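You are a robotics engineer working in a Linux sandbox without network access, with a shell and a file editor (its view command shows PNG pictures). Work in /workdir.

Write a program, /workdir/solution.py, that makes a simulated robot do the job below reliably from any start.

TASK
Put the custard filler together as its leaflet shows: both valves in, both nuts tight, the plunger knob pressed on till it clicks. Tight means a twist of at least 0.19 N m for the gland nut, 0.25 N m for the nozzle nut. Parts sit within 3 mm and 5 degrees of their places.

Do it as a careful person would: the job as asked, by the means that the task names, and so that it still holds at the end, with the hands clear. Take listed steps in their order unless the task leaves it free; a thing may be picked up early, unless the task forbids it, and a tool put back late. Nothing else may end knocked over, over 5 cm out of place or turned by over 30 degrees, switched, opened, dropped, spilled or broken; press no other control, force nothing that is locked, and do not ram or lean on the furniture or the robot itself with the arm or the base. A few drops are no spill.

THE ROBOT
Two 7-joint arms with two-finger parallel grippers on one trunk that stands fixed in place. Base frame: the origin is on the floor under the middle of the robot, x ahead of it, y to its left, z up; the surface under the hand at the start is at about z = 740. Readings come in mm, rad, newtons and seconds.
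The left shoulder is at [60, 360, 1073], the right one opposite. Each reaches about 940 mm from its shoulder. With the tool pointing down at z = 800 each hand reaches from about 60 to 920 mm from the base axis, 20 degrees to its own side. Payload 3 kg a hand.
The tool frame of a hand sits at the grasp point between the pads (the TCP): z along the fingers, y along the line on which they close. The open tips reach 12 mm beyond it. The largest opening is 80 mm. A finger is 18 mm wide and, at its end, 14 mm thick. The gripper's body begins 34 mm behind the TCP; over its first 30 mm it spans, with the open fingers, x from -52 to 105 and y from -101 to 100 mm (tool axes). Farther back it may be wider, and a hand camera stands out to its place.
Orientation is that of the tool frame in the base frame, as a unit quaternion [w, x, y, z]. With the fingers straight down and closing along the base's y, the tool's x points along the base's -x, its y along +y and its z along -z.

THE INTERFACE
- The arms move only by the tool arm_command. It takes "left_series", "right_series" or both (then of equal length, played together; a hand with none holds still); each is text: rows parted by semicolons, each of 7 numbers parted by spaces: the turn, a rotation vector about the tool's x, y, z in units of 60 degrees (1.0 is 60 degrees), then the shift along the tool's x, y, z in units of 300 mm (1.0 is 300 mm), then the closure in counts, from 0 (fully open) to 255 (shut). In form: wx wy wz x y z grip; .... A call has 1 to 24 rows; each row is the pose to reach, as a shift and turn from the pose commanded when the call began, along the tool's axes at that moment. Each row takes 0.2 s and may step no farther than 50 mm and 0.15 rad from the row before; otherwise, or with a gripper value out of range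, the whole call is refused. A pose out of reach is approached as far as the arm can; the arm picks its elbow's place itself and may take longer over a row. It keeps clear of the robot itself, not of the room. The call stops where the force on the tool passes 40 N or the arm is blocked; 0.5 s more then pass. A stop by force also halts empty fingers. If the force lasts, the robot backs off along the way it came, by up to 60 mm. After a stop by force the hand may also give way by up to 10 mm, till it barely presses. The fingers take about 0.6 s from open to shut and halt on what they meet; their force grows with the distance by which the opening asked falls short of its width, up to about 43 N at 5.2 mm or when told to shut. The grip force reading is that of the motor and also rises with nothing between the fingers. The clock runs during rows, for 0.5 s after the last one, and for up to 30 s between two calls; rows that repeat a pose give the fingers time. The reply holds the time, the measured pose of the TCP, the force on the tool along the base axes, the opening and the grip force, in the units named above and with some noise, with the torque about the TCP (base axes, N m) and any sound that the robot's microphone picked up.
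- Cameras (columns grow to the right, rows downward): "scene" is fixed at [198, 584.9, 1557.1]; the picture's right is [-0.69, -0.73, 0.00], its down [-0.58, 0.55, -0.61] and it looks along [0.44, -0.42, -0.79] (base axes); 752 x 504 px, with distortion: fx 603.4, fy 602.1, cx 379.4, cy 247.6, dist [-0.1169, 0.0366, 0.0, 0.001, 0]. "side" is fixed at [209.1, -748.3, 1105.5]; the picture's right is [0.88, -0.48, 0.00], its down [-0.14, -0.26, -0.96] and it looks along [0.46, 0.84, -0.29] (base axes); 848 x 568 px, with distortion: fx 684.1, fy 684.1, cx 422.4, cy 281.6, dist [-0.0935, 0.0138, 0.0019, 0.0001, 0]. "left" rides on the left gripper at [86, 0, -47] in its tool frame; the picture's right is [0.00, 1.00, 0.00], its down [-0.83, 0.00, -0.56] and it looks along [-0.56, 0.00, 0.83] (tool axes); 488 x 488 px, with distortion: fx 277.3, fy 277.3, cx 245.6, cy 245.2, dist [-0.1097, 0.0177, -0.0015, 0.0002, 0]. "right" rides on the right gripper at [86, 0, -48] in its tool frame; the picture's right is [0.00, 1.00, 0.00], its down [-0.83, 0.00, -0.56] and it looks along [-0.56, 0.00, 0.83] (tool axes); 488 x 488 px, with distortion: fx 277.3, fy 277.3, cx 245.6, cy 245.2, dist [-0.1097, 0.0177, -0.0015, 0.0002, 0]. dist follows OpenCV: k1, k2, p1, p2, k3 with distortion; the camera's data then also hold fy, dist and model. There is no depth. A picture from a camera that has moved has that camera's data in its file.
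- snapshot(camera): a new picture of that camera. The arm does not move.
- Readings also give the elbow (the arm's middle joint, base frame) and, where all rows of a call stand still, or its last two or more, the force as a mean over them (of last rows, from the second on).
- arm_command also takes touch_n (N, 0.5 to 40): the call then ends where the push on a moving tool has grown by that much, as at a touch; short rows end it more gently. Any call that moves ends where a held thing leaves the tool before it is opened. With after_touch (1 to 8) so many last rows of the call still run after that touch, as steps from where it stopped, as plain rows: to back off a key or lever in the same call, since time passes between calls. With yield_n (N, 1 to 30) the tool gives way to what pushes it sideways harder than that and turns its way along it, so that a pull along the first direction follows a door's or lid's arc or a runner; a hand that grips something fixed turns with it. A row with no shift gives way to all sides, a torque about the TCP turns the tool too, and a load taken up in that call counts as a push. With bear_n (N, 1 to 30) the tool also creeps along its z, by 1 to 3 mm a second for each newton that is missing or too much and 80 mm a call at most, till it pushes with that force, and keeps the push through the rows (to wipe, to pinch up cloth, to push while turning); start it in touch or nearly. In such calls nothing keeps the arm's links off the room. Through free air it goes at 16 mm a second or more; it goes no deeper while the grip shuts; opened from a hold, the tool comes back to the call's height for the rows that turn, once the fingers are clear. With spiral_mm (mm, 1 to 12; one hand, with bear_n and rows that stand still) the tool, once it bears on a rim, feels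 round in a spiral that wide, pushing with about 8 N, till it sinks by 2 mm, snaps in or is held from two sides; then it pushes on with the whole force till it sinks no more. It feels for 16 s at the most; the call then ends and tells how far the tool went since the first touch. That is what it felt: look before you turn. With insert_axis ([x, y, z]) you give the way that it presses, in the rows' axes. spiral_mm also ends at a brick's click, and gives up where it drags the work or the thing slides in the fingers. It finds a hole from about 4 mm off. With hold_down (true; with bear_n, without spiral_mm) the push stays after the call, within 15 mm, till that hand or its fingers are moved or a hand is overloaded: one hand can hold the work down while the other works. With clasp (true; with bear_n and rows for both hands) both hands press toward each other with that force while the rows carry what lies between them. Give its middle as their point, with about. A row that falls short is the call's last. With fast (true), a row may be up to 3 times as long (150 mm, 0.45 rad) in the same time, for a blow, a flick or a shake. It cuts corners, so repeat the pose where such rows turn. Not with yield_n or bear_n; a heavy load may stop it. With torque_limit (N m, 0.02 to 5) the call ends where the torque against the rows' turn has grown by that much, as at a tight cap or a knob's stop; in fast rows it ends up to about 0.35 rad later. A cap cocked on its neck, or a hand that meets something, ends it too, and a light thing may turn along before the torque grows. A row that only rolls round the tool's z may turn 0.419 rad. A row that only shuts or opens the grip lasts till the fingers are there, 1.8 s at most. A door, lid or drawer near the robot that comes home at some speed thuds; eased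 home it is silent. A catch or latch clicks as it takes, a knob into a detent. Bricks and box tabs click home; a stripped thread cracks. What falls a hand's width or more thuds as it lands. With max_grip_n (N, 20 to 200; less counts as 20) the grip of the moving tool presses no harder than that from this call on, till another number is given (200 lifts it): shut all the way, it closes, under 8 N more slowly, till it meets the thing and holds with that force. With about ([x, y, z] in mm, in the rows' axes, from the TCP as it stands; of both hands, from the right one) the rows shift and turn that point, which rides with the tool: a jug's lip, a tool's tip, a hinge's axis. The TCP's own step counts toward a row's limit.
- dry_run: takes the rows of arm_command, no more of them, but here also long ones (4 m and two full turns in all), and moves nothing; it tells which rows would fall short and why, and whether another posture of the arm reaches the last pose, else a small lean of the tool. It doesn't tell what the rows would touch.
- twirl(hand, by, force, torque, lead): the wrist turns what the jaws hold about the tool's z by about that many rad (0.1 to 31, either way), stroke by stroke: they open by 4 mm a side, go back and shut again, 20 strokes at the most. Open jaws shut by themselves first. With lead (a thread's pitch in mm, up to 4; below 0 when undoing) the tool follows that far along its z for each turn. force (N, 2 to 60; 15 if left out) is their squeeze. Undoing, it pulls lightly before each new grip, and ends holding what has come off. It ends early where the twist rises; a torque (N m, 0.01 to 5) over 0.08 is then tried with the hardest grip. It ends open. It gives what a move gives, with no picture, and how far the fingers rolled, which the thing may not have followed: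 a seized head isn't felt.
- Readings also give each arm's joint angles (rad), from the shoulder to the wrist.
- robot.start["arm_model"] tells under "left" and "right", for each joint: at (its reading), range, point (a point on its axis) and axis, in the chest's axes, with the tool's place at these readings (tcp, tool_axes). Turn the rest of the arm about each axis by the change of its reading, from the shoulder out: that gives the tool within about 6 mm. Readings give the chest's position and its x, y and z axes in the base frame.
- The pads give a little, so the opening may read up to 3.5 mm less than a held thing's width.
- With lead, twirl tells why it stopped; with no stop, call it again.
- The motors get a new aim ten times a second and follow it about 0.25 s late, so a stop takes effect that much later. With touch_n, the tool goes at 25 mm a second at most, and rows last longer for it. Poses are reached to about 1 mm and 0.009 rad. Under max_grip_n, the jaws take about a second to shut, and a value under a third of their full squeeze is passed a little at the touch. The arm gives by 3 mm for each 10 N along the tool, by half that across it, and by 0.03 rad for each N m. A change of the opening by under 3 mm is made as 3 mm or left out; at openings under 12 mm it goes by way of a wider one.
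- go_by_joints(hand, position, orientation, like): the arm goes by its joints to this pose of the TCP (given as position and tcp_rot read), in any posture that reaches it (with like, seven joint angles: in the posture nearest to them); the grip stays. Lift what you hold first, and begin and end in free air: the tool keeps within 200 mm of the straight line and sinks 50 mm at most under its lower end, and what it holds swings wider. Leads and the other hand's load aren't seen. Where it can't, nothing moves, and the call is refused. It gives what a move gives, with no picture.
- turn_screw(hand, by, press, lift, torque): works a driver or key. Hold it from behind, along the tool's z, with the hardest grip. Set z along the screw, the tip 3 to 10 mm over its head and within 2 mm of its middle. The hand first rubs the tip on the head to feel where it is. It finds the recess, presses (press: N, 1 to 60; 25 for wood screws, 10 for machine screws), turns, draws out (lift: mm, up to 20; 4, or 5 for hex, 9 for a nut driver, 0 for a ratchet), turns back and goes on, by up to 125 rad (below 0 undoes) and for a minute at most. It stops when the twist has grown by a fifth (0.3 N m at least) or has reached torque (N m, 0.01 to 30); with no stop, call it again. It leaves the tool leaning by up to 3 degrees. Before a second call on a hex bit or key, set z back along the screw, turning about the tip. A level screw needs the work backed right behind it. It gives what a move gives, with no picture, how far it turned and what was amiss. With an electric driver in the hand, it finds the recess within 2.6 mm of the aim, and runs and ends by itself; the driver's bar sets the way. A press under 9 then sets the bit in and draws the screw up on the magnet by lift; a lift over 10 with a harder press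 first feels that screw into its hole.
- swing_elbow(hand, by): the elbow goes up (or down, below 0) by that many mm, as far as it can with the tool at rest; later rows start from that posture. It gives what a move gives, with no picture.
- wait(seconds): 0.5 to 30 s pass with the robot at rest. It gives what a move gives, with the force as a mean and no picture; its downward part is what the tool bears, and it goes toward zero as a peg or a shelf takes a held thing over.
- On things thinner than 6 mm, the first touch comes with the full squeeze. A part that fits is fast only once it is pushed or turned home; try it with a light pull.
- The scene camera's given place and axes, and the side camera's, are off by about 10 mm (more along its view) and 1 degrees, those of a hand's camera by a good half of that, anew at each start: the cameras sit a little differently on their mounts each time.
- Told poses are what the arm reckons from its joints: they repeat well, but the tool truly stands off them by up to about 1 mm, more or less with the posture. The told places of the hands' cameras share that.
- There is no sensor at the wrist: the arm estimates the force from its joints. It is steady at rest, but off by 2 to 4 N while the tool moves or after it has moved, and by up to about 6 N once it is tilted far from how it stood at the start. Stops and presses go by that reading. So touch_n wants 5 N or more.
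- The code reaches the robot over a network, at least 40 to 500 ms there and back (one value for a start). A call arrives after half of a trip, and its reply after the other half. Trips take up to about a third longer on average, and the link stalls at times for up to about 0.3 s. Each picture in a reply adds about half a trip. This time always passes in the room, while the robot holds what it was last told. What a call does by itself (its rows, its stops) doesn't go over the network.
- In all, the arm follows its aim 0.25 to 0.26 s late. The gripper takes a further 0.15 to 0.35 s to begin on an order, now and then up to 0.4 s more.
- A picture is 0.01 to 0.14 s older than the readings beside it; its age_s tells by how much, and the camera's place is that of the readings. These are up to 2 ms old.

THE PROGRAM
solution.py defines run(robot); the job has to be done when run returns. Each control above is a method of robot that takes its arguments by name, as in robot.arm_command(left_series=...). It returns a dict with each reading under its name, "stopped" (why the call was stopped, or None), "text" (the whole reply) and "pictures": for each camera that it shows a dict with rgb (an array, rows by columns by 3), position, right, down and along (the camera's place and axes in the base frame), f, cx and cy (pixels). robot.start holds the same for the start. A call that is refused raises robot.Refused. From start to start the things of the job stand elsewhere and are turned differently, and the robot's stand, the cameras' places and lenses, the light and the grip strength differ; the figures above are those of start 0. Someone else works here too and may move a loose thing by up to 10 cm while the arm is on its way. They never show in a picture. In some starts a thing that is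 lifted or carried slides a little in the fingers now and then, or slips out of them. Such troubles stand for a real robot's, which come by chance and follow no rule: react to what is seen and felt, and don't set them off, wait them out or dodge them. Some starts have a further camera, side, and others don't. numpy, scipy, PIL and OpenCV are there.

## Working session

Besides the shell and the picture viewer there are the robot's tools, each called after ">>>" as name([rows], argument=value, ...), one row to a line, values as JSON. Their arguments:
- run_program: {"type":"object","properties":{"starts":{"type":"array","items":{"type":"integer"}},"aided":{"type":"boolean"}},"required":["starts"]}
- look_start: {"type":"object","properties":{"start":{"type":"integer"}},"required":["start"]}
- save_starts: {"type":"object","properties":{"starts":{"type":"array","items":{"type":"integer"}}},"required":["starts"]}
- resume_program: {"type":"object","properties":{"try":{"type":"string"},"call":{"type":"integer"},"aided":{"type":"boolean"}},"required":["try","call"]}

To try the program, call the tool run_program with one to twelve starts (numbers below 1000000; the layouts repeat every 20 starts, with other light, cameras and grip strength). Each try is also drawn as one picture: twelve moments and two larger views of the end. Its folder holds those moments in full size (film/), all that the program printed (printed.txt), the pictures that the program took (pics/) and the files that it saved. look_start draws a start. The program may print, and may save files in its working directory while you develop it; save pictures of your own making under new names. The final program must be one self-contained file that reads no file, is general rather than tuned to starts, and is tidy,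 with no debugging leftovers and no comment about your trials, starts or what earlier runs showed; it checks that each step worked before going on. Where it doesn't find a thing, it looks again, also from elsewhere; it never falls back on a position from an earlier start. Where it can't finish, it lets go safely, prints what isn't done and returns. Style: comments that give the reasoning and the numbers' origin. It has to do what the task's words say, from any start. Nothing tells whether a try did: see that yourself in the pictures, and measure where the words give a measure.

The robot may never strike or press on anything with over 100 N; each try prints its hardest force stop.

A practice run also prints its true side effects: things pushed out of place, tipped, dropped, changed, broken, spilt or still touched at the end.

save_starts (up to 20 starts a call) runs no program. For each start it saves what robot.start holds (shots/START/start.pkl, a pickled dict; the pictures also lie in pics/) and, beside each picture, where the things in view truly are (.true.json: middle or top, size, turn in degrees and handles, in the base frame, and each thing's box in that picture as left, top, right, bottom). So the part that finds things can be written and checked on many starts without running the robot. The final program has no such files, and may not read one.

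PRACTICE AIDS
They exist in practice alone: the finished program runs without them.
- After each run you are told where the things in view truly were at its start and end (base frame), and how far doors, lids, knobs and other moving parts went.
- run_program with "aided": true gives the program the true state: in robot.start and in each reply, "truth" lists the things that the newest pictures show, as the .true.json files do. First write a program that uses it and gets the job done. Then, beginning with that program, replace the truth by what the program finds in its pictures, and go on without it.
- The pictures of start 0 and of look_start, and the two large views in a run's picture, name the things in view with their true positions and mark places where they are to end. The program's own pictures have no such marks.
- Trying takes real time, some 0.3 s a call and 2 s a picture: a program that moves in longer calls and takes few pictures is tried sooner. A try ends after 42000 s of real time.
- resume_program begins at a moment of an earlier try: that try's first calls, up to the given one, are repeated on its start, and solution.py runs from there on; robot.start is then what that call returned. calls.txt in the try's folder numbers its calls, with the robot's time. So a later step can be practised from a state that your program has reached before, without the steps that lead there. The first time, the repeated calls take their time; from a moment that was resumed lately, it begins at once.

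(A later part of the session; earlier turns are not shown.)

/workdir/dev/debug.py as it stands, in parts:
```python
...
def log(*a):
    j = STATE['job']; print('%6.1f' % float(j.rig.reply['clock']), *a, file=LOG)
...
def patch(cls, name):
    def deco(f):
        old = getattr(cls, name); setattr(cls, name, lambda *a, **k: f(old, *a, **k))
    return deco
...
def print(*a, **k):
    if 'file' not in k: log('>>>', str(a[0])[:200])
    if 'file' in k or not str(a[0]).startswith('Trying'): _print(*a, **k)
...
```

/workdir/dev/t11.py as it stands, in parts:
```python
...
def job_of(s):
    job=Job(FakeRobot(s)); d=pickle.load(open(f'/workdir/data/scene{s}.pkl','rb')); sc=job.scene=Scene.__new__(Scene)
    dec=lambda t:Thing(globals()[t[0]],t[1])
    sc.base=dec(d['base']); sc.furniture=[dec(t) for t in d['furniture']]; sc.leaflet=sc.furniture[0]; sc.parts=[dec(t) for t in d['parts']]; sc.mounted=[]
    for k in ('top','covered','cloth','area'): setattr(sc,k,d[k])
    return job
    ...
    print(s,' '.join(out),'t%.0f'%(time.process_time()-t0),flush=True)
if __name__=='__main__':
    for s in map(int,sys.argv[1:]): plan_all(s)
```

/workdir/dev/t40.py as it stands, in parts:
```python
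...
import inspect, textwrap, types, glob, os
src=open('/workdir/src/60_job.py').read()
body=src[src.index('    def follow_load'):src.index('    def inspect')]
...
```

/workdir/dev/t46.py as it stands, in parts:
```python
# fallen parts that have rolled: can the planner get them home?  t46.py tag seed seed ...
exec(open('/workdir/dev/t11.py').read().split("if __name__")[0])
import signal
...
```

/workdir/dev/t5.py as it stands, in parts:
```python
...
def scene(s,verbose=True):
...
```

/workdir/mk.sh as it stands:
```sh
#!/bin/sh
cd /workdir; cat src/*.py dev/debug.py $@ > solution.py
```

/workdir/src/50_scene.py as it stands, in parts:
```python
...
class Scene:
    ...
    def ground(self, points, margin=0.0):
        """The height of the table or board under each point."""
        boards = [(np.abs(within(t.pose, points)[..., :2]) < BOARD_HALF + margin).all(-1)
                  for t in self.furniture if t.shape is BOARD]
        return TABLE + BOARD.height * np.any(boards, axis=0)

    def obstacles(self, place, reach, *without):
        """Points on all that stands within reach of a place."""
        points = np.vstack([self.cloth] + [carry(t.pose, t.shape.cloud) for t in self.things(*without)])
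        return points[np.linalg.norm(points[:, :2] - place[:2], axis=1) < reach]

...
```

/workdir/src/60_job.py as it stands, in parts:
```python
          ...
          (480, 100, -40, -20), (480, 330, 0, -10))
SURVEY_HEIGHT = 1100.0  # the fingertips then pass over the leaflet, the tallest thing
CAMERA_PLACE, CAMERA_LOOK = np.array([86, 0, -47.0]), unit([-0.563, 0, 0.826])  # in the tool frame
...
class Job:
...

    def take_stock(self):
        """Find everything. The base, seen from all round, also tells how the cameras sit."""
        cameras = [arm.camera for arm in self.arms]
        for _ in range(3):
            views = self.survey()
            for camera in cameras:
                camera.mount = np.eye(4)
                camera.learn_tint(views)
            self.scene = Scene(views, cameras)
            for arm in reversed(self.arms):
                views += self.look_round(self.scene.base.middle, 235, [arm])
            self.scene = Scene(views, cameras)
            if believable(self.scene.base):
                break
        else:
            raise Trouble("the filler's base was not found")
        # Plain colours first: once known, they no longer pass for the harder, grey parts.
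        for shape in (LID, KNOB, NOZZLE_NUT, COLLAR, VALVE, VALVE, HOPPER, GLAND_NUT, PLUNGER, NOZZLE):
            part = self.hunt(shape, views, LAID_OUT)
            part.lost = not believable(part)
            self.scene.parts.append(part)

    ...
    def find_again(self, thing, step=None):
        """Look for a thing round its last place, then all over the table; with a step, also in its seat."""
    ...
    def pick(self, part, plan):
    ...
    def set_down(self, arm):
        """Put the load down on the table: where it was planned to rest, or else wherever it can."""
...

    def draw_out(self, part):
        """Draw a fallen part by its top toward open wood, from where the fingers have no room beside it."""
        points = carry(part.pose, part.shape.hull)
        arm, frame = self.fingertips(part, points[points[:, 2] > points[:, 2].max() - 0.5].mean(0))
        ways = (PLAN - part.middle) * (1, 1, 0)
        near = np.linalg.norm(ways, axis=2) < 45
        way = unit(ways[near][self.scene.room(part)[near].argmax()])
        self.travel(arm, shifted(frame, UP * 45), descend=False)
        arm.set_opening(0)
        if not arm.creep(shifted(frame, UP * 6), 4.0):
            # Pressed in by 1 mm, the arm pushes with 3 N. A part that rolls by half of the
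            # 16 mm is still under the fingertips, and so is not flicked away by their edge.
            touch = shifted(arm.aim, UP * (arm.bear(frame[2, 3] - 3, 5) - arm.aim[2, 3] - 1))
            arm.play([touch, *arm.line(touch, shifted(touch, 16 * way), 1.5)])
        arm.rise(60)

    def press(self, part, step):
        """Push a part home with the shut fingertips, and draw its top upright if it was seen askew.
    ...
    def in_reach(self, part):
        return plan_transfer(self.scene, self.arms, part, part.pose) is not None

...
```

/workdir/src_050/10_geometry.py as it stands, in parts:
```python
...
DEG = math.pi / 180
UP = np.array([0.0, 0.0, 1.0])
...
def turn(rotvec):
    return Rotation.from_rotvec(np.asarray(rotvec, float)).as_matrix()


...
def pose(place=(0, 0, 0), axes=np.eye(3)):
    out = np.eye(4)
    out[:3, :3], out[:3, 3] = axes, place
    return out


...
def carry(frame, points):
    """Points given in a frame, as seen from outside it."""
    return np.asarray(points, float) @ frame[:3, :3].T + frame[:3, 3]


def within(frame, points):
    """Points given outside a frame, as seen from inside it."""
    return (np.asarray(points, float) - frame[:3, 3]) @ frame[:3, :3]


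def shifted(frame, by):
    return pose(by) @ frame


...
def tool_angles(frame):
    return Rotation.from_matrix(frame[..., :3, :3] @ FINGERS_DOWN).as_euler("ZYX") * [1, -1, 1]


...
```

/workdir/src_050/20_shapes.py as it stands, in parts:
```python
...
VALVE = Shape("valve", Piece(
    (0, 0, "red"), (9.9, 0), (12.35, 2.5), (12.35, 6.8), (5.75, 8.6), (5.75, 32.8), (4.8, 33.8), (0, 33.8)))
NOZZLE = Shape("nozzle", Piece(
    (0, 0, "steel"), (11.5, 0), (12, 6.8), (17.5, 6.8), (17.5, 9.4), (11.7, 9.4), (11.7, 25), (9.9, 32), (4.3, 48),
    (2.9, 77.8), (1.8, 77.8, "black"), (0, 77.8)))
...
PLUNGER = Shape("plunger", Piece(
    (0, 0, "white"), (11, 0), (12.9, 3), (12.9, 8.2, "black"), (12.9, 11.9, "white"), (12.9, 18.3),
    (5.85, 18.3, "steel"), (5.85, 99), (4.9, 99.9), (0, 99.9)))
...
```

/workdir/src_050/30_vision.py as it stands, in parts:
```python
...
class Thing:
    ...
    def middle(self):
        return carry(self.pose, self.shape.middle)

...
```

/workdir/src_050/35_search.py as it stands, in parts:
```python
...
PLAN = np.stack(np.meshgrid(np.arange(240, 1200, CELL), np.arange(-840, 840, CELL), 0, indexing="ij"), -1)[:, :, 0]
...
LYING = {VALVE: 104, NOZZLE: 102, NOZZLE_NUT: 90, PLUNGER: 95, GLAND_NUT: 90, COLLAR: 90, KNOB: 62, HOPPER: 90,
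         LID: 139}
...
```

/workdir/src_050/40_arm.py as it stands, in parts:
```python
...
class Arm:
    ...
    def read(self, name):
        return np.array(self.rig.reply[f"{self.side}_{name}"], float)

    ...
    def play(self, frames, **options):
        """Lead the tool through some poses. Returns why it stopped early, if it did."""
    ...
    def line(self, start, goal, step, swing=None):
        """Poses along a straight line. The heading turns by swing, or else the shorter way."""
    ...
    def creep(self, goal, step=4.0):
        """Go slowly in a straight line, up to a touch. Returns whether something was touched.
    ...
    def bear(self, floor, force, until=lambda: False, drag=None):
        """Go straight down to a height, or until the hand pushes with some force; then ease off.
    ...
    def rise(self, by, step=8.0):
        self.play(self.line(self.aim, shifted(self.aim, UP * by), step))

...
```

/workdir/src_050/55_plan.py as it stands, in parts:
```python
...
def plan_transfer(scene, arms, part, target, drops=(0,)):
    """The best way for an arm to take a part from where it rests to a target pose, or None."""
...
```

```bash
cd /workdir && python - <<'EOF'
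p='src/60_job.py'; s=open(p).read()
old=s[s.index('            # Pressed in by 1 mm'):s.index('        arm.rise(60)\n\n    def press')]
new='''            # Pressed in by 1 mm, the arm pushes with about 3 N. A part that rolls by half of the
            # 16 mm is still under the fingertips, and so is not flicked away by their edge.
            arm.bear(frame[2, 3] - 3, 5)
            pressed = shifted(arm.aim, -UP)
            arm.play([pressed, *arm.line(pressed, shifted(pressed, 16 * way), 1.5)])
'''
open(p,'w').write(s.replace(old,new))
EOF
cat > dev/x3.py <<'EOF'

# ---- experiment: lay a part against the base, then let the job go on with it
def lay(job, part, rests):
    for rest in rests:
        plan = plan_transfer(job.scene, job.arms, part, rest)
        pts = carry(rest, part.shape.cloud)
        if plan and np.ptp(job.scene.ground(pts, 3)) == 0 and cKDTree(job.scene.obstacles(rest[:3, 3], 300, part, *job.scene.furniture[1:])).query(pts)[0].min() > 12:
            for _ in range(4):
                try:
                    if part.lost: job.find_again(part); plan = plan_transfer(job.scene, job.arms, part, rest)
                    job.rest = rest
                    if not plan.arm.load: job.pick(part, plan)
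                    job.set_down(plan.arm); break
                except Trouble as t: log('lay trouble', t)
            job.find_again(part); return
    log('NO LAY')
def lying(job, part, spot, heading):
    axes = turn(UP * heading) @ turn([0, LYING[part.shape] * DEG, 0]); spot = np.r_[spot[:2], 0]; spot[2] = job.scene.ground(spot)
    return pose(spot - (axes @ part.shape.middle) * (1, 1, 0) - UP * (part.shape.hull @ axes[2]).min(), axes)
def against_base(job, part, turn_by=0):
    sc = job.scene; b = sc.base.pose; yaw = math.atan2(b[1, 0], b[0, 0]) + turn_by; near = -np.sign(b[0, 1])
    lay(job, part, (lying(job, part, carry(b, (x, side * d, 0)), yaw + h) for d in (92, 100, 110, 125, 140) for side in (near, -near) for x in (0, 50, -50) for h in (0, math.pi)))
    for k in range(8):
        ok = job.in_reach(part); log('MESS', part.shape.name, within(b, part.middle), 'reach', ok)
        if not ok: break
        side = np.sign(within(b, part.middle)[1])
        sc.room = lambda *a: -side * within(b, PLAN)[..., 1]
        try: job.draw_out(part)
        except Trouble as t: log('draw trouble', t); break
        finally: del sc.room
        job.find_again(part)
@patch(Job, 'draw_out')
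def _(old, j, part):
    log('DRAW', part.shape.name, 'call', j.rig.robot.n, part.middle); old(j, part)
@patch(Job, 'fingertips')
def _(old, j, part, top):
    r = old(j, part, top); log('  tips', r[0].side, tool_angles(r[1]) / DEG); return r
@patch(Job, 'take_stock')
def _(old, j):
    global STEPS
    old(j); sc = j.scene; x, y = sc.base.middle[:2]; of = lambda shape: [p for p in sc.parts if p.shape is shape]
    if abs(x - 763) + abs(y - 87) < 15:  # far outlet
        part = min(of(VALVE), key=lambda p: p.middle[1]); STEPS = STEPS[1:2]
        lay(j, part, [lying(j, part, np.array([658., -195, 0]), h * DEG) for h in (122, 100, 140, 80)])
    elif abs(x - 658) + abs(y + 22) < 15:
        STEPS = STEPS[:1]; against_base(j, max(of(VALVE), key=lambda p: p.middle[1]))
    elif abs(x - 769) + abs(y + 79) < 15:
        STEPS = STEPS[4:5]; against_base(j, of(PLUNGER)[0])
    else:
        STEPS = STEPS[2:3]; against_base(j, of(NOZZLE)[0])
    log('=========== MESS DONE')
EOF
./mk.sh dev/x3.py; grep -n "^LYING" src/*.py
```

```text
src/35_search.py:197:LYING = {VALVE: 104, NOZZLE: 102, NOZZLE_NUT: 90, PLUNGER: 95, GLAND_NUT: 90, COLLAR: 90, KNOB: 62, HOPPER: 90,
```

>>> run_program(starts=[1629,1637,1658,1679], aided=true)

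```text
start 1629: the program ran to its end; ended at 337 s after 194 calls; force stops 0; side effects: none; picture: runs/051_start1629/film.png
truly, at the start (base frame, mm): filler pump base middle [763.0, 87.0, 796.0], turned -16.0 degrees; poppet valve middle [820.0, 243.0, 757.0], turned -41.0 degrees; poppet valve middle [659.0, -191.0, 767.0], turned 90.0 degrees; pump plunger middle [755.0, 179.0, 761.0], turned 5.0 degrees; dose collar middle [606.0, -214.0, 757.0], turned 9.0 degrees; filling nozzle middle [769.0, -173.0, 789.0], turned -95.0 degrees; custard hopper middle [736.0, 455.0, 816.0], turned -69.0 degrees; hopper lid middle [590.0, 474.0, 764.0], turned -132.0 degrees; gland nut middle [558.0, 98.0, 748.0], turned -155.0 degrees; plunger knob middle [742.0, -239.0, 766.0], turned -20.0 degrees; nozzle nut middle [662.0, -292.0, 758.0], turned -171.0 degrees; hopper board middle [691.0, 379.0, 755.0], turned -78.0 degrees; nozzle board middle [692.0, -237.0, 747.0], turned -95.0 degrees
truly, at the end (base frame, mm): filler pump base middle [763.0, 87.0, 796.0], turned -16.0 degrees; poppet valve middle [820.0, 243.0, 757.0], turned -41.0 degrees; poppet valve middle [842.0, 64.0, 805.0], turned 75.0 degrees; pump plunger middle [756.0, 180.0, 761.0], turned 0.0 degrees; dose collar middle [606.0, -214.0, 757.0], turned 9.0 degrees; filling nozzle middle [769.0, -173.0, 789.0], turned -95.0 degrees; custard hopper middle [736.0, 455.0, 816.0], turned -69.0 degrees; hopper lid middle [590.0, 474.0, 764.0], turned -132.0 degrees; gland nut middle [558.0, 98.0, 748.0], turned -155.0 degrees; plunger knob middle [742.0, -239.0, 766.0], turned -20.0 degrees; nozzle nut middle [662.0, -292.0, 758.0], turned -171.0 degrees; hopper board middle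 [691.0, 379.0, 755.0], turned -78.0 degrees
  return _methods._mean(a, axis=axis, dtype=dtype,
  ret = ret.dtype.type(ret / rcount)
Giving up: invalid index to scalar variable..
The custard filler is put together.

start 1637: the program ran to its end; ended at 748 s after 377 calls; force stops 1, the hardest at 40 N; side effects: none; picture: runs/051_start1637/film.png
truly, at the start (base frame, mm): filler pump base middle [658.0, -22.0, 796.0], turned -91.0 degrees; poppet valve middle [550.0, -29.0, 757.0], turned 64.0 degrees; poppet valve middle [624.0, -267.0, 767.0], turned 37.0 degrees; pump plunger middle [557.0, 187.0, 800.0], turned -131.0 degrees; dose collar middle [752.0, -207.0, 757.0], turned -26.0 degrees; filling nozzle middle [590.0, -329.0, 789.0], turned 63.0 degrees; custard hopper middle [661.0, 324.0, 816.0], turned -88.0 degrees; hopper lid middle [474.0, 211.0, 764.0], turned 156.0 degrees; gland nut middle [491.0, 340.0, 758.0], turned -167.0 degrees; plunger knob middle [707.0, -329.0, 766.0], turned 60.0 degrees; nozzle nut middle [645.0, -415.0, 758.0], turned -90.0 degrees; hopper board middle [597.0, 291.0, 755.0], turned -88.0 degrees; nozzle board middle [655.0, -330.0, 747.0], turned -90.0 degrees; filler leaflet middle [960.0, 170.0, 873.0], turned -104.0 degrees
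truly, at the end (base frame, mm): filler pump base middle [658.0, -22.0, 796.0], turned -91.0 degrees; poppet valve middle [661.0, 60.0, 805.0], turned 74.0 degrees; poppet valve middle [624.0, -267.0, 767.0], turned 37.0 degrees; pump plunger middle [557.0, 187.0, 800.0], turned -131.0 degrees; dose collar middle [752.0, -207.0, 757.0], turned -26.0 degrees; filling nozzle middle [590.0, -329.0, 789.0], turned 63.0 degrees; custard hopper middle [661.0, 324.0, 816.0], turned -88.0 degrees; hopper lid middle [474.0, 211.0, 764.0], turned 156.0 degrees; gland nut middle [491.0, 340.0, 758.0], turned -167.0 degrees; plunger knob middle [707.0, -329.0, 766.0], turned 60.0 degrees; nozzle nut middle [645.0, -415.0, 758.0], turned -90.0 degrees; nozzle board middle [655.0, -330.0, 747.0], turned -90.0 degrees; hopper board middle [597.0, 291.0, 755.0], turned -88.0 degrees; checked napkin middle [775.0, -644.0, 758.0], its own corners [[812.0, -611.0, 741.0], [871.0, -702.0, 741.0], [787.0, -741.0, 741.0], [645.0, -535.0, 741.0]], 28% lying open
  return _methods._mean(a, axis=axis, dtype=dtype,
  ret = ret.dtype.type(ret / rcount)
Giving up: invalid index to scalar variable..
The custard filler is put together.

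start 1658: the program ran to its end; ended at 549 s after 279 calls; force stops 0; side effects: none; picture: runs/051_start1658/film.png
truly, at the start (base frame, mm): filler pump base middle [769.0, -79.0, 796.0], turned -101.0 degrees; poppet valve middle [693.0, 112.0, 767.0], turned 84.0 degrees; poppet valve middle [726.0, -344.0, 767.0], turned 158.0 degrees; pump plunger middle [640.0, 29.0, 790.0], turned -81.0 degrees; dose collar middle [588.0, -244.0, 747.0], turned -174.0 degrees; filling nozzle middle [794.0, -328.0, 789.0], turned 126.0 degrees; custard hopper middle [720.0, 203.0, 816.0], turned 31.0 degrees; hopper lid middle [562.0, 231.0, 760.0], turned -61.0 degrees; gland nut middle [565.0, 119.0, 755.0], turned 1.0 degrees; plunger knob middle [766.0, -402.0, 766.0], turned -102.0 degrees; nozzle nut middle [717.0, -474.0, 758.0], turned -66.0 degrees; hopper board middle [720.0, 217.0, 755.0], turned -92.0 degrees; nozzle board middle [755.0, -380.0, 747.0], turned -90.0 degrees
truly, at the end (base frame, mm): filler pump base middle [769.0, -79.0, 796.0], turned -101.0 degrees; poppet valve middle [693.0, 112.0, 767.0], turned 84.0 degrees; poppet valve middle [726.0, -344.0, 767.0], turned 158.0 degrees; pump plunger middle [769.0, -79.0, 838.0], turned -104.0 degrees; dose collar middle [588.0, -244.0, 747.0], turned -174.0 degrees; filling nozzle middle [794.0, -328.0, 789.0], turned 126.0 degrees; custard hopper middle [720.0, 203.0, 816.0], turned 31.0 degrees; hopper lid middle [562.0, 231.0, 760.0], turned -61.0 degrees; gland nut middle [565.0, 119.0, 755.0], turned 1.0 degrees; plunger knob middle [766.0, -402.0, 766.0], turned -102.0 degrees; nozzle nut middle [717.0, -474.0, 758.0], turned -66.0 degrees
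  return _methods._mean(a, axis=axis, dtype=dtype,
  ret = ret.dtype.type(ret / rcount)
Giving up: invalid index to scalar variable..
The custard filler is put together.

start 1679: the program ran to its end; ended at 779 s after 410 calls; force stops 0; side effects: none; picture: runs/051_start1679/film.png
truly, at the start (base frame, mm): filler pump base middle [575.0, -20.0, 796.0], turned -90.0 degrees; poppet valve middle [603.0, 163.0, 767.0], turned -24.0 degrees; poppet valve middle [573.0, -303.0, 767.0], turned 142.0 degrees; pump plunger middle [671.0, 221.0, 800.0], turned -79.0 degrees; dose collar middle [436.0, -406.0, 757.0], turned 67.0 degrees; filling nozzle middle [518.0, -265.0, 789.0], turned -125.0 degrees; custard hopper middle [593.0, 289.0, 816.0], turned 61.0 degrees; hopper lid middle [458.0, 56.0, 754.0], turned 53.0 degrees; gland nut middle [485.0, 186.0, 758.0], turned -121.0 degrees; plunger knob middle [603.0, -410.0, 766.0], turned 91.0 degrees; nozzle nut middle [526.0, -415.0, 758.0], turned -171.0 degrees; nozzle board middle [551.0, -332.0, 747.0], turned -92.0 degrees; checked napkin middle [675.0, -644.0, 758.0], its own corners [[712.0, -611.0, 741.0], [771.0, -702.0, 741.0], [687.0, -741.0, 741.0], [545.0, -535.0, 741.0]], 28% lying open
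truly, at the end (base frame, mm): filler pump base middle [575.0, -20.0, 796.0], turned -90.0 degrees; poppet valve middle [603.0, 163.0, 767.0], turned -24.0 degrees; poppet valve middle [573.0, -303.0, 767.0], turned 142.0 degrees; pump plunger middle [671.0, 221.0, 800.0], turned -79.0 degrees; dose collar middle [436.0, -406.0, 757.0], turned 67.0 degrees; filling nozzle middle [575.0, -102.0, 843.0], turned 164.0 degrees; custard hopper middle [593.0, 289.0, 816.0], turned 61.0 degrees; hopper lid middle [458.0, 56.0, 754.0], turned 53.0 degrees; gland nut middle [485.0, 186.0, 758.0], turned -121.0 degrees; plunger knob middle [603.0, -410.0, 766.0], turned 91.0 degrees; nozzle nut middle [526.0, -415.0, 758.0], turned -171.0 degrees; checked napkin middle [675.0, -644.0, 758.0], its own corners [[712.0, -611.0, 741.0], [771.0, -702.0, 741.0], [687.0, -741.0, 741.0], [545.0, -535.0, 741.0]], 28% lying open; nozzle board middle [551.0, -332.0, 747.0], turned -92.0 degrees; hopper board middle [564.0, 302.0, 755.0], turned -107.0 degrees
The custard filler is put together.
```

```bash
cd /workdir && for s in 1629 1637 1658 1679; do echo "#### $s"; grep -v -E "follow #|guess|POSTURE|^ *File|^    [a-z]|\^|~~|FIND_AGAIN|load #|stock cpu" runs/051_start$s/log.txt | cut -c1-190; done
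```

```text
#### 1629
 126.6    hunt nozzle [ 767.8 -173.7  789.4] 0.56
 189.7    hunt nozzle [ 767.8 -173.5  789.5] 0.57
 189.7 NO LAY
 189.7 =========== MESS DONE
 189.7 PICK valve call 122 left lean 20 cost 5.8 at [ 658.7 -191.9  767.3] tilt 0 tool [-41.2  20.   -0. ] grip [ 2.3  0.  37.5]
 254.1   gripped width 10.7 force 34.1
 254.1 INSERT  call 139
 259.5    hyp 0.65 0.63 0.67
 272.6   bear 0.1:1/0 0.0:0/1
 272.6    short 0.1 drop 3 aside 0
 272.6   let go: foot [81.6  0.  51.3] F [ 0.1 -0.9  0.1]
 276.2 PRESS valve call 153
 276.2   tips left [-60.  20.  -0.]
 301.0   bear 4.5:6/1 4.5:10/3 4.4:15/5 4.4:19/6 4.3:25/8 4.2:26/8 4.1:27/8 4.3:29/8 4.8:-1/2
 301.0    pressed 0.3 []
 303.2 INSPECT  call 171
 329.4    seated valve [0.  0.2 0.6] tilt 0.8 match 0.65 axis [ 0.3  0.8 57.3] err [-0.5 -0.5  0.6] tilt 0.8/1 [28, 27, 29]
 329.4 INSPECT  call 190
 329.4 Traceback (most recent call last):
IndexError: invalid index to scalar variable.

 329.4 >>> Giving up: invalid index to scalar variable..
 337.2 >>> The custard filler is put together.
 337.2 end cpu 103
#### 1637
 123.2 NO LAY
 123.2 MESS valve [   9.  -107.8   17.3] reach True
 123.2 DRAW valve call 86 [549.4 -29.1 757.5]
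 123.2   tips left [-30.  -0.   0.]
 176.2   bear 3.0:27/10 3.1:1/1
 204.9   found [564.3 -33.4 757.2] tilt 0 err [-0.7 -0.4  0.2] tilt 0.0/0
 204.9 MESS valve [ 12.9 -92.7  17. ] reach True
 204.9 DRAW valve call 112 [564.3 -33.4 757.2]
 204.9   tips left [ 0. -0.  0.]
 229.7   bear 3.3:5/2 3.1:-1/0
 252.6   found [581.1 -38.3 756.3] tilt 0 err [-0.9 -0.3 -0.7] tilt 0.0/0
 252.6 MESS valve [ 17.5 -75.9  16.1] reach True
 252.6 DRAW valve call 135 [581.1 -38.3 756.3]
 252.6   tips left [-30.  -0.   0.]
 279.0   bear 4.1:8/0 4.2:2/1
 308.8   found [579.8 -40.6 757.1] tilt 0 err [-0.2 -0.6  0.1] tilt 0.0/0
 308.8 MESS valve [ 19.9 -77.1  16.9] reach True
 308.8 DRAW valve call 162 [579.8 -40.6 757.1]
 308.8   tips left [-30.  -0.   0.]
 331.0   bear 3.2:6/1 4.1:0/1
 358.2   found [582.8 -41.2 757.4] tilt 0 err [-0.2 -0.2  0.4] tilt 0.0/0
 358.2 MESS valve [ 20.4 -74.2  17.2] reach True
 358.2 DRAW valve call 183 [582.8 -41.2 757.4]
 358.2   tips left [-30.  -0.   0.]
 383.0   bear 3.0:6/1 3.1:1/1
 412.6   found [579.3 -40.8 756.6] tilt 0 err [-0.7 -0.8 -0.4] tilt 0.0/0
 412.6 MESS valve [ 20.  -77.6  16.4] reach True
 412.6 DRAW valve call 208 [579.3 -40.8 756.6]
 412.6   tips left [-30.  -0.   0.]
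 437.0   bear 3.6:7/1 3.7:2/0
 461.7   found [586.1 -41.6 756.7] tilt 0 err [-0.9 -0.6 -0.3] tilt 0.0/0
 461.7 MESS valve [ 20.7 -70.8  16.5] reach True
 461.7 DRAW valve call 233 [586.1 -41.6 756.7]
 461.7   tips left [-30.  -0.   0.]
 487.1    call 240 left row 7: the force on the tool passed its limit at 40 N (the readings are from after the stop)  [587.6 -41.4 786.3] F [ 0.2 -0.1  0.4] w 0.0
 492.4   bear 3.6:0/0 3.6:4/1 3.6:0/0
 521.4   found [585.5 -43.5 757.1] tilt 0 err [-0.5 -0.5  0.1] tilt 0.0/0
 521.4 MESS valve [ 22.6 -71.4  16.9] reach True
 521.4 DRAW valve call 259 [585.5 -43.5 757.1]
 521.4   tips left [-30.  -0.   0.]
 547.7   bear 3.2:6/1 3.4:0/1
 579.7   found [587.  -45.1 756.7] tilt 0 err [-0.  -0.1 -0.3] tilt 0.0/0
 579.7 =========== MESS DONE
 579.7 PICK valve call 287 right lean 0 cost 5.0 at [587.  -45.1 756.7] tilt 0 tool [10.1  0.  -0. ] grip [-3.   0.  37.6]
 629.5   gripped width 10.8 force 32.9
 629.5 INSERT  call 305
 681.8   bear 20.3:1/1 20.3:6/3 20.2:12/5 19.8:16/4 9.4:19/2 8.8:19/1 8.0:19/2 7.7:20/1 7.7:1/1
 681.8    short 4.7 drop 0 aside 0
 681.8   let go: foot [-83.6   1.9  53. ] F [0.3 0.8 1.4]
 685.9 PRESS valve call 339
 685.9   tips right [30. -0.  0.]
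 713.6   bear 9.0:1/1 8.9:7/3 8.9:12/4 8.6:16/3 5.3:19/4 4.5:24/5 4.5:27/8 4.5:29/12 4.6:2/0
 713.6    pressed 0.5 []
 716.0 INSPECT  call 357
 734.8    seated valve [-0.4  0.5  0.5] tilt 2.2 match 0.52 axis [ 1.8  1.3 57.3] err [-1.6  0.1  0.6] tilt 2.2/2 [50, 48, 49]
 734.8 INSPECT  call 371
 734.8 Traceback (most recent call last):
IndexError: invalid index to scalar variable.

 734.8 >>> Giving up: invalid index to scalar variable..
 748.1 >>> The custard filler is put together.
 748.1 end cpu 154
#### 1658
 110.6    hunt nozzle [ 794.2 -327.6  790.1] 0.47
 165.6    hunt nozzle [ 794.1 -327.5  790.3] 0.51
 165.6 PICK plunger call 118 right lean 58 cost 9.5 at [640.2  29.2 790.4] tilt 0 tool [76.8 58.   0. ] grip [-10.7   0.   97.2]
 219.8   gripped width 10.9 force 26.8
 219.8 SET_DOWN  call 131
 247.2   bear 2.1:5/2 2.1:1/0
 247.2   let go: foot [  0.2 -91.5  14.6] F [-0.4  0.2  0.7]
 270.9   found [ 672.4 -111.6  751.7] tilt 95 err [0.4 0.4 1.7] tilt 95.0/95
 270.9 MESS plunger [ 51.  -88.9  11.4] reach True
 270.9 DRAW plunger call 160 [ 672.4 -111.6  751.7]
 270.9   tips right [ 0. -0.  0.]
 310.9   bear 1.6:4/1 0.4:4/1 0.3:4/1
 332.8   found [ 683.6 -115.2  752. ] tilt 95 err [ 0.6 -0.2  2. ] tilt 95.0/95
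 332.8 MESS plunger [ 52.4 -77.2  11.7] reach False
 332.8 =========== MESS DONE
 332.8 >>> Trying again: no grasp takes the plunger to its place.
 376.6    seated plunger [0.1 0.1 0.2] tilt 0.2 match 0.11 axis [ 0.1 -0.1 57.3] err [86.6 35.9 88.7] tilt 0.2/95 [33, 31]
 376.6   found [ 683.3 -114.8  750.9] tilt 95 err [0.3 0.2 0.9] tilt 95.0/95
 376.6 DRAW plunger call 199 [ 683.3 -114.8  750.9]
 376.6   tips right [ 0. -0.  0.]
 424.7   bear 2.2:6/3 1.4:7/3 1.7:3/1
 429.8 >>> Trying again: no grasp takes the plunger to its place.
 447.5    seated plunger [-0.4 -0.1  0.8] tilt 0.4 match 0.09 axis [ 0.   0.4 57.3] err [98.6 35.4 89.4] tilt 0.4/95 [35, 36]
 447.5   found [ 672.1 -113.9  751.6] tilt 95 err [1.1 0.1 1.6] tilt 95.0/95
 447.5 PICK plunger call 222 right lean 50 cost 8.2 at [ 672.1 -113.9  751.6] tilt 95 tool [-100.8  -45.    -0. ] grip [-9.5  0.  97.4]
 480.0   gripped width 10.9 force 27.1
 480.0 INSERT  call 234
 517.3   bear 42.3:-0/0 13.1:-0/1 4.2:0/1 4.2:6/1 4.2:9/1 4.2:9/1 4.2:11/2 4.3:-0/1
 517.3    short 1.2 drop 0 aside 0
 517.3   let go: foot [ 0.3 -0.4 49.5] F [ 0.5 -0.9 -0.2]
 520.6 INSPECT  call 256
 539.5    seated plunger [ 0.   0.  -0.4] tilt 0.1 match 0.52 axis [ 0.1 -0.1 57.3] err [0.2 0.1 0.1] tilt 0.1/0 [43, 41, 42]
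 539.5 INSPECT  call 273
 539.5 Traceback (most recent call last):
IndexError: invalid index to scalar variable.

 539.5 >>> Giving up: invalid index to scalar variable..
 549.2 >>> The custard filler is put together.
 549.2 end cpu 247
#### 1679
 109.5 PICK nozzle call 95 left lean -74 cost 8.8 at [ 518.8 -265.3  789.5] tilt 0 tool [-172.1  -74.    -0. ] grip [10.9  0.  62.1]
 159.4   gripped width 5.6 force 36.7
 159.4 SET_DOWN  call 106
 186.3   bear 2.9:1/2 2.9:4/3 2.9:1/2
 186.3   let go: foot [  38.6 -140.7   20. ] F [-2.  -0.6  0.6]
 211.2   found [439.8 -23.3 750.2] tilt 102 err [ 0.8 -1.3 -0.8] tilt 102.0/101
 211.2 MESS nozzle [   3.1 -136.    10.1] reach True
 211.2 DRAW nozzle call 137 [439.8 -23.3 750.2]
 211.2   tips left [-30.  -0.   0.]
 242.8   bear 3.8:-0/1 3.7:4/1 3.7:0/1
 270.7   found [444.5 -23.6 751.4] tilt 102 err [ 1.5 -1.6  0.4] tilt 102.0/102
 270.7 MESS nozzle [   3.3 -131.3   11.3] reach True
 270.7 DRAW nozzle call 166 [444.5 -23.6 751.4]
 270.7   tips left [-30.  -0.   0.]
 298.6   bear 2.8:6/3 3.3:-0/2
 319.2   found [447.  -24.1 750.3] tilt 102 err [ 1.  -2.1 -0.7] tilt 102.0/101
 319.2 MESS nozzle [   3.9 -128.8   10.2] reach True
 319.2 DRAW nozzle call 189 [447.  -24.1 750.3]
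 319.2   tips left [-30.  -0.   0.]
 363.4   bear 3.7:6/2 3.8:3/1
 389.9   found [458.7 -22.2 750.4] tilt 102 err [ 1.7 -1.2 -0.6] tilt 102.0/102
 389.9 MESS nozzle [   1.9 -117.1   10.3] reach True
 389.9 DRAW nozzle call 216 [458.7 -22.2 750.4]
 389.9   tips left [-30.  -0.   0.]
 414.9   bear 3.0:5/1 3.1:2/2
 439.3   found [474.8 -15.4 750.6] tilt 102 err [ 1.8 -0.4 -0.4] tilt 102.0/102
 439.3 MESS nozzle [  -4.9 -101.1   10.5] reach True
 439.3 DRAW nozzle call 237 [474.8 -15.4 750.6]
 439.3   tips left [-30.  -0.   0.]
 468.7   bear 3.6:7/4 3.5:1/2
 502.1   found [483.1 -11.8 750.6] tilt 102 err [ 2.1 -0.8 -0.4] tilt 102.0/102
 502.1 MESS nozzle [ -8.5 -92.7  10.5] reach True
 502.1 DRAW nozzle call 268 [483.1 -11.8 750.6]
 502.1   tips left [-30.  -0.   0.]
 531.2   bear 3.1:7/1 3.2:1/1
 558.5   found [482.2 -11.5 751.6] tilt 102 err [ 1.2 -1.5  0.6] tilt 102.0/102
 558.5 MESS nozzle [ -8.7 -93.7  11.5] reach True
 558.5 DRAW nozzle call 295 [482.2 -11.5 751.6]
 558.5   tips left [-30.  -0.   0.]
 583.2   bear 2.0:2/2 2.2:6/2 2.6:0/1
 608.8   found [484.1 -11.2 750.9] tilt 102 err [ 2.1 -1.2 -0.1] tilt 102.0/101
 608.8 MESS nozzle [ -9.1 -91.7  10.8] reach True
 608.8 DRAW nozzle call 319 [484.1 -11.2 750.9]
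 608.8   tips left [-30.  -0.   0.]
 633.0   bear 3.0:6/1 3.2:1/1
 652.0   found [479.5 -13.2 749.7] tilt 102 err [ 1.5 -0.2 -1.3] tilt 102.0/101
 652.0 =========== MESS DONE
 652.0 PICK nozzle call 338 left lean -74 cost 9.9 at [479.5 -13.2 749.7] tilt 102 tool [-44.8  28.   -0. ] grip [ 7.9  0.  29.5]
 685.1   gripped width 22.8 force 31.3
 685.1 INSERT  call 352
 695.8    hyp 0.44 0.47 0.36
 714.2   bear 0.9:2/2 0.9:3/3 0.9:5/4 0.9:7/5 0.6:9/5 0.6:1/2
 714.2    short -2.4 drop 0 aside 0
 714.2   let go: foot [80.9  0.8 61.1] F [-2.   0.7  0.9]
 718.4 INSPECT  call 372
 750.6    seated nozzle [ 0.4 -0.3  0.2] tilt 0.3 match 0.45 axis [-0.1 -0.2 57.3] err [ 0.6 -0.6 -0.1] tilt 0.3/0 [53, 55, 54]
 750.6 INSPECT  call 392
 771.0    seated nozzle [ 0.2 -0.2 -0. ] tilt 0.2 match 0.44 axis [-0.1 -0.2 57.3] err [ 0.4 -0.4 -0.4] tilt 0.2/0 [56, 58, 57]
 779.1 >>> The custard filler is put together.
 779.1 end cpu 251
```

```bash
cd /workdir && python - <<'EOF'
p='src/60_job.py'; s=open(p).read()
old=s[s.index('            # Pressed in by 1 mm'):s.index('        arm.rise(60)\n\n    def press')]
new='''            # Pressed in by 1.5 mm, the arm pushes with about 5 N. A part that rolls by half of the
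            # 16 mm is still under the fingertips, and so is not flicked away by their edge.
            arm.bear(frame[2, 3] - 3, 5)
            arm.rise(-1.5)
            arm.creep(shifted(arm.aim, 16 * way), 1.5)
'''
open(p,'w').write(s.replace(old,new))
p='dev/x3.py'; s=open(p).read()
s=s.replace("turn([0, LYING[part.shape] * DEG, 0])","turn([0, (58 if part.shape is VALVE else LYING[part.shape]) * DEG, 0])")
s=s.replace("""    else:
        STEPS = STEPS[2:3]; against_base(j, of(NOZZLE)[0])""","""    else:
        STEPS = STEPS[:1]; against_base(j, max(of(VALVE), key=lambda p: p.middle[1]))""")
s+='''@patch(Job, 'inspect')
def _(old, j, steps): return old(j, steps) if steps else {}
'''
open(p,'w').write(s)
EOF
./mk.sh dev/x3.py
export OPENBLAS_NUM_THREADS=1; cat > /tmp/c.py <<'EOF'
exec(open('/workdir/dev/t11.py').read().split("if __name__")[0])
src=open('/workdir/dev/x3.py').read(); exec(src[src.index('def lying'):src.index('def against_base')])
job=job_of(109); part=min([p for p in job.scene.parts if p.shape is VALVE],key=lambda p:p.middle[1])
for h in (122,100,140,80):
    rest=lying(job,part,np.array([658.,-195,0]),h*DEG); plan=plan_transfer(job.scene,job.arms,part,rest); pts=carry(rest,part.shape.cloud)
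    print(h,plan and plan.grasp.lean/DEG,cKDTree(job.scene.obstacles(rest[:3, 3], 300, part, *job.scene.furniture[1:])).query(pts)[0].min())
EOF
python /tmp/c.py
```

```text
122 10.0 34.63325751788533
100 10.0 30.883358896339722
140 10.0 34.244708137850004
80 29.999999999999996 27.345569860209313
```

>>> run_program(starts=[1629,1637,1670], aided=true)

```text
start 1629: the program ran to its end; ended at 413 s after 233 calls; force stops 0; side effects: none; picture: runs/052_start1629/film.png
truly, at the start (base frame, mm): filler pump base middle [763.0, 87.0, 796.0], turned -16.0 degrees; poppet valve middle [820.0, 243.0, 757.0], turned -41.0 degrees; poppet valve middle [659.0, -191.0, 767.0], turned 90.0 degrees; pump plunger middle [755.0, 179.0, 761.0], turned 5.0 degrees; dose collar middle [606.0, -214.0, 757.0], turned 9.0 degrees; filling nozzle middle [769.0, -173.0, 789.0], turned -95.0 degrees; custard hopper middle [736.0, 455.0, 816.0], turned -69.0 degrees; hopper lid middle [590.0, 474.0, 764.0], turned -132.0 degrees; gland nut middle [558.0, 98.0, 748.0], turned -155.0 degrees; plunger knob middle [742.0, -239.0, 766.0], turned -20.0 degrees; nozzle nut middle [662.0, -292.0, 758.0], turned -171.0 degrees; hopper board middle [691.0, 379.0, 755.0], turned -78.0 degrees; nozzle board middle [692.0, -237.0, 747.0], turned -95.0 degrees
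truly, at the end (base frame, mm): filler pump base middle [763.0, 87.0, 796.0], turned -16.0 degrees; poppet valve middle [820.0, 243.0, 757.0], turned -41.0 degrees; poppet valve middle [841.0, 64.0, 805.0], turned 138.0 degrees; pump plunger middle [756.0, 180.0, 761.0], turned 0.0 degrees; dose collar middle [606.0, -214.0, 757.0], turned 9.0 degrees; filling nozzle middle [769.0, -173.0, 789.0], turned -95.0 degrees; custard hopper middle [736.0, 455.0, 816.0], turned -69.0 degrees; hopper lid middle [590.0, 474.0, 764.0], turned -132.0 degrees; gland nut middle [558.0, 98.0, 748.0], turned -155.0 degrees; plunger knob middle [742.0, -239.0, 766.0], turned -20.0 degrees; nozzle nut middle [662.0, -292.0, 758.0], turned -171.0 degrees; hopper board middle [691.0, 379.0, 755.0], turned -78.0 degrees
The custard filler is put together.

start 1637: the program ran to its end; ended at 809 s after 355 calls; force stops 1, the hardest at 40 N; side effects: none; picture: runs/052_start1637/film.png
truly, at the start (base frame, mm): filler pump base middle [658.0, -22.0, 796.0], turned -91.0 degrees; poppet valve middle [550.0, -29.0, 757.0], turned 64.0 degrees; poppet valve middle [624.0, -267.0, 767.0], turned 37.0 degrees; pump plunger middle [557.0, 187.0, 800.0], turned -131.0 degrees; dose collar middle [752.0, -207.0, 757.0], turned -26.0 degrees; filling nozzle middle [590.0, -329.0, 789.0], turned 63.0 degrees; custard hopper middle [661.0, 324.0, 816.0], turned -88.0 degrees; hopper lid middle [474.0, 211.0, 764.0], turned 156.0 degrees; gland nut middle [491.0, 340.0, 758.0], turned -167.0 degrees; plunger knob middle [707.0, -329.0, 766.0], turned 60.0 degrees; nozzle nut middle [645.0, -415.0, 758.0], turned -90.0 degrees; hopper board middle [597.0,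 291.0, 755.0], turned -88.0 degrees; nozzle board middle [655.0, -330.0, 747.0], turned -90.0 degrees; filler leaflet middle [960.0, 170.0, 873.0], turned -104.0 degrees
truly, at the end (base frame, mm): filler pump base middle [658.0, -22.0, 796.0], turned -91.0 degrees; poppet valve middle [660.0, 60.0, 805.0], turned -31.0 degrees; poppet valve middle [624.0, -267.0, 767.0], turned 37.0 degrees; pump plunger middle [557.0, 187.0, 800.0], turned -131.0 degrees; dose collar middle [752.0, -207.0, 757.0], turned -26.0 degrees; filling nozzle middle [590.0, -329.0, 789.0], turned 63.0 degrees; custard hopper middle [661.0, 324.0, 816.0], turned -88.0 degrees; hopper lid middle [474.0, 211.0, 764.0], turned 156.0 degrees; gland nut middle [491.0, 340.0, 758.0], turned -167.0 degrees; plunger knob middle [707.0, -329.0, 766.0], turned 60.0 degrees; nozzle nut middle [645.0, -415.0, 758.0], turned -90.0 degrees; hopper board middle [597.0, 291.0, 755.0], turned -88.0 degrees; nozzle board middle [655.0, -330.0, 747.0], turned -90.0 degrees
The custard filler is put together.

start 1670: the program ran to its end; ended at 396 s after 243 calls; force stops 0; side effects: none; picture: runs/052_start1670/film.png
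truly, at the start (base frame, mm): filler pump base middle [756.0, 61.0, 796.0], turned 11.0 degrees; poppet valve middle [545.0, 279.0, 757.0], turned 81.0 degrees; poppet valve middle [692.0, -182.0, 767.0], turned -95.0 degrees; pump plunger middle [818.0, 187.0, 790.0], turned 84.0 degrees; dose collar middle [832.0, -95.0, 757.0], turned 22.0 degrees; filling nozzle middle [775.0, -160.0, 789.0], turned -90.0 degrees; custard hopper middle [722.0, 467.0, 816.0], turned 155.0 degrees; hopper lid middle [663.0, 252.0, 764.0], turned 167.0 degrees; gland nut middle [865.0, 313.0, 754.0], turned -110.0 degrees; plunger knob middle [691.0, -255.0, 766.0], turned -89.0 degrees; nozzle nut middle [695.0, -315.0, 758.0], turned -90.0 degrees; hopper board middle [705.0, 390.0, 755.0], turned -90.0 degrees; nozzle board middle [705.0, -230.0, 747.0], turned -90.0 degrees
truly, at the end (base frame, mm): filler pump base middle [756.0, 61.0, 796.0], turned 11.0 degrees; poppet valve middle [704.0, 140.0, 750.0], turned -76.0 degrees; poppet valve middle [676.0, 46.0, 805.0], turned -82.0 degrees; pump plunger middle [818.0, 187.0, 790.0], turned 84.0 degrees; dose collar middle [832.0, -95.0, 757.0], turned 22.0 degrees; filling nozzle middle [775.0, -160.0, 789.0], turned -90.0 degrees; custard hopper middle [722.0, 467.0, 816.0], turned 155.0 degrees; hopper lid middle [663.0, 252.0, 764.0], turned 167.0 degrees; gland nut middle [865.0, 313.0, 754.0], turned -110.0 degrees; plunger knob middle [691.0, -255.0, 766.0], turned -89.0 degrees; nozzle nut middle [695.0, -315.0, 758.0], turned -90.0 degrees; hopper board middle [705.0, 390.0, 755.0], turned -90.0 degrees
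The custard filler is put together.
```

```bash
cd /workdir && for s in 1629 1637 1670; do echo "#### $s"; grep -v -E "follow #|guess|POSTURE|^ *File|^    [a-z]|\^|~~|FIND_AGAIN|load #|stock cpu|hunt|INSPECT|end cpu" runs/052_start$s/log.txt | cut -c1-170; done
```

```text
#### 1629
 187.4 PICK valve call 118 right lean 10 cost 2.4 at [ 658.8 -191.9  767.3] tilt 0 tool [19.7 10.  -0. ] grip [-0.3  0.  27.3]
 231.3   gripped width 10.9 force 34.2
 231.3 SET_DOWN  call 130
 249.7   bear 2.5:5/2 2.6:0/0
 249.7   let go: foot [ -10.3 -308.7   19.4] F [-0.1 -0.2  0.4]
 270.2   found [ 657.4 -184.6  759.5] tilt 104 err [-0.6  0.4 -0.5] tilt 104.0/104
 270.2 =========== MESS DONE
 270.2 PICK valve call 155 right lean 66 cost 15.4 at [ 657.4 -184.6  759.5] tilt 104 tool [ 98.3 -38.    0. ] grip [-10.8   0.   29.5]
 297.4   gripped width 10.3 force 34.0
 297.4 INSERT  call 168
 324.2   bear 0.9:6/2 -0.7:6/1 -0.7:5/2
 324.2    short -0.7 drop 9 aside 0
 324.2   let go: foot [82.3 -0.  56.6] F [-1.5  0.1  4.9]
 327.9 PRESS valve call 185
 327.9   tips left [-60.  20.  -0.]
 376.8   bear 4.7:7/1 4.6:10/3 4.6:15/5 4.6:18/6 4.5:27/9 4.6:29/8 4.5:28/8 4.5:30/9 4.5:0/1
 376.8    pressed 0.5 []
 405.6    seated valve [-0.  -0.   0.4] tilt 1.2 match 0.65 axis [-1.   0.6 57.3] err [ 0.3 -0.6  0.3] tilt 1.2/0 [34, 33, 35]
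 413.1 >>> The custard filler is put together.
#### 1637
 131.7 PICK valve call 90 right lean -66 cost 8.9 at [549.4 -29.1 757.5] tilt 0 tool [113. -66.  -0.] grip [ 7.8  0.  33. ]
 205.8   gripped width 10.5 force 32.9
 205.8 SET_DOWN  call 111
 228.0   bear 1.9:2/2 1.9:-2/2
 228.0   let go: foot [-14.4 -92.7   8.9] F [-1.3  1.  -1.8]
 258.3   found [563.7 -43.1 749.9] tilt 104 err [-1.3 -1.1 -0.1] tilt 104.0/104
 258.3 MESS valve [ 22.6 -93.2   9.6] reach False
 258.3 =========== MESS DONE
 258.3 >>> Trying again: no grasp takes the valve to its place.
 308.2   found [563.8 -42.8 749.9] tilt 104 err [-1.2 -0.8 -0.1] tilt 104.0/104
 308.2 DRAW valve call 153 [563.8 -42.8 749.9]
 308.2   tips right [15. -0.  0.]
 364.3   bear 2.5:6/1 2.8:2/0
 370.9 >>> Trying again: no grasp takes the valve to its place.
 394.1   found [556.3 -44.  750. ] tilt 104 err [-0.7 -1.  -0. ] tilt 104.0/104
 394.1 >>> Trying again: no grasp takes the valve to its place.
 451.4   found [556.5 -43.9 750.1] tilt 104 err [-0.5 -0.9  0.1] tilt 104.0/104
 451.4 DRAW valve call 198 [556.5 -43.9 750.1]
 451.4   tips right [15. -0.  0.]
 503.8   bear 2.3:8/1 2.5:2/1
 510.4 >>> Trying again: no grasp takes the valve to its place.
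 540.5   found [539.6 -52.1 750.1] tilt 104 err [-0.4 -0.1  0.1] tilt 104.0/104
 540.5 PICK valve call 228 right lean -105 cost 5.4 at [539.6 -52.1 750.1] tilt 104 tool [125.2  -1.    0. ] grip [7.9 0.  2. ]
 595.0   gripped width 23.6 force 33.3
 595.0 SET_DOWN  call 240
 614.9   bear 2.2:4/1 2.2:2/1
 614.9   let go: foot [-112.2 -139.4   13.5] F [-1.   0.7  1.7]
 651.6   found [520.7  76.  749.6] tilt 104 err [-0.3 -1.  -0.4] tilt 104.0/104
 651.6 PICK valve call 271 right lean 66 cost 15.9 at [520.7  76.  749.6] tilt 104 tool [-89.6 -38.   -0. ] grip [-10.8   0.   29.5]
 696.9   gripped width 10.5 force 32.8
 696.9 INSERT  call 290
 709.8    hyp 0.41 0.66 0.66
 709.8 >>> Trying again: the valve is not held as planned.
 709.8 INSERT  call 297
 736.6   bear 10.2:-2/1 10.2:4/2 10.1:10/3 10.1:14/3 10.0:17/4 10.1:-2/0
 736.6    short 10.0 drop 6 aside 0
 736.6   let go: foot [-82.   -0.3  64.4] F [-0.4  0.3 -1.7]
 740.7 PRESS valve call 314
 740.7   tips right [30. -0.  0.]
 754.7    call 322 right row 2: touch  [659.3  59.8 850.8] F [-0.2  0.3  2.7] w 0.0
 756.2    call 323 right row 3: touch  [659.1  59.9 850.7] F [0.3 0.1 1.9] w 0.0
 774.4    call 334 right row 3: the force on the tool passed its limit at 40 N (the readings are from after the stop)  [658.7  59.9 833.8] F [-2.9  0.   6.5] w 9.9
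 776.8   bear 20.6:1/0 20.6:7/3 20.6:12/5 20.6:16/4 10.5:19/4 7.4:19/4 4.8:19/4 3.7:6/3 3.8:-0/0
 776.8    pressed -0.3 []
 797.4    seated valve [-0.2  0.3 -0. ] tilt 0.7 match 0.57 axis [ 0.6  0.4 57.3] err [-0.6 -0.1  0.1] tilt 0.7/0 [49, 50, 51]
 809.1 >>> The custard filler is put together.
#### 1670
 169.9 PICK valve call 122 left lean -30 cost 5.4 at [544.6 279.3 756.9] tilt 0 tool [ -6.9 -30.   -0. ] grip [ 4.   0.  33.9]
 228.5   gripped width 10.8 force 32.1
 228.5 SET_DOWN  call 139
 254.5   bear 1.4:6/1 1.5:2/1
 254.5   let go: foot [-64.   91.4   8.6] F [ 0.1 -1.1  2. ]
 274.9   found [703.8 139.8 749.8] tilt 104 err [-0.2 -0.2 -0.2] tilt 104.0/104
 274.9 MESS valve [-35.9  86.8   9.7] reach False
 274.9 =========== MESS DONE
 274.9 PICK valve call 168 right lean 0 cost 3.9 at [ 692.  -181.5  766.8] tilt 0 tool [17.8  0.   0. ] grip [ 0.   0.  37.6]
 314.7   gripped width 10.8 force 33.2
 314.7 INSERT  call 186
 335.9   bear 2.7:6/4 2.7:10/4 2.7:15/7 2.7:18/9 2.7:2/3
 335.9    short -0.3 drop 0 aside 0
 335.9   let go: foot [-81.8   0.4  48. ] F [-0.9 -2.5  1.8]
 339.4 PRESS valve call 203
 339.4   tips right [30. -0.  0.]
 362.6   bear 4.8:1/3 4.4:6/4 4.3:10/4 4.3:16/6 4.3:26/10 4.2:29/11 4.2:29/12 4.2:31/10 4.3:3/2
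 362.6    pressed 0.2 []
 383.7    seated valve [0.2 0.1 0.5] tilt 0.6 match 0.49 axis [ 0.5  0.5 57.3] err [-0.3  0.   0.8] tilt 0.6/0 [35, 33, 34]
 396.1 >>> The custard filler is put together.
```

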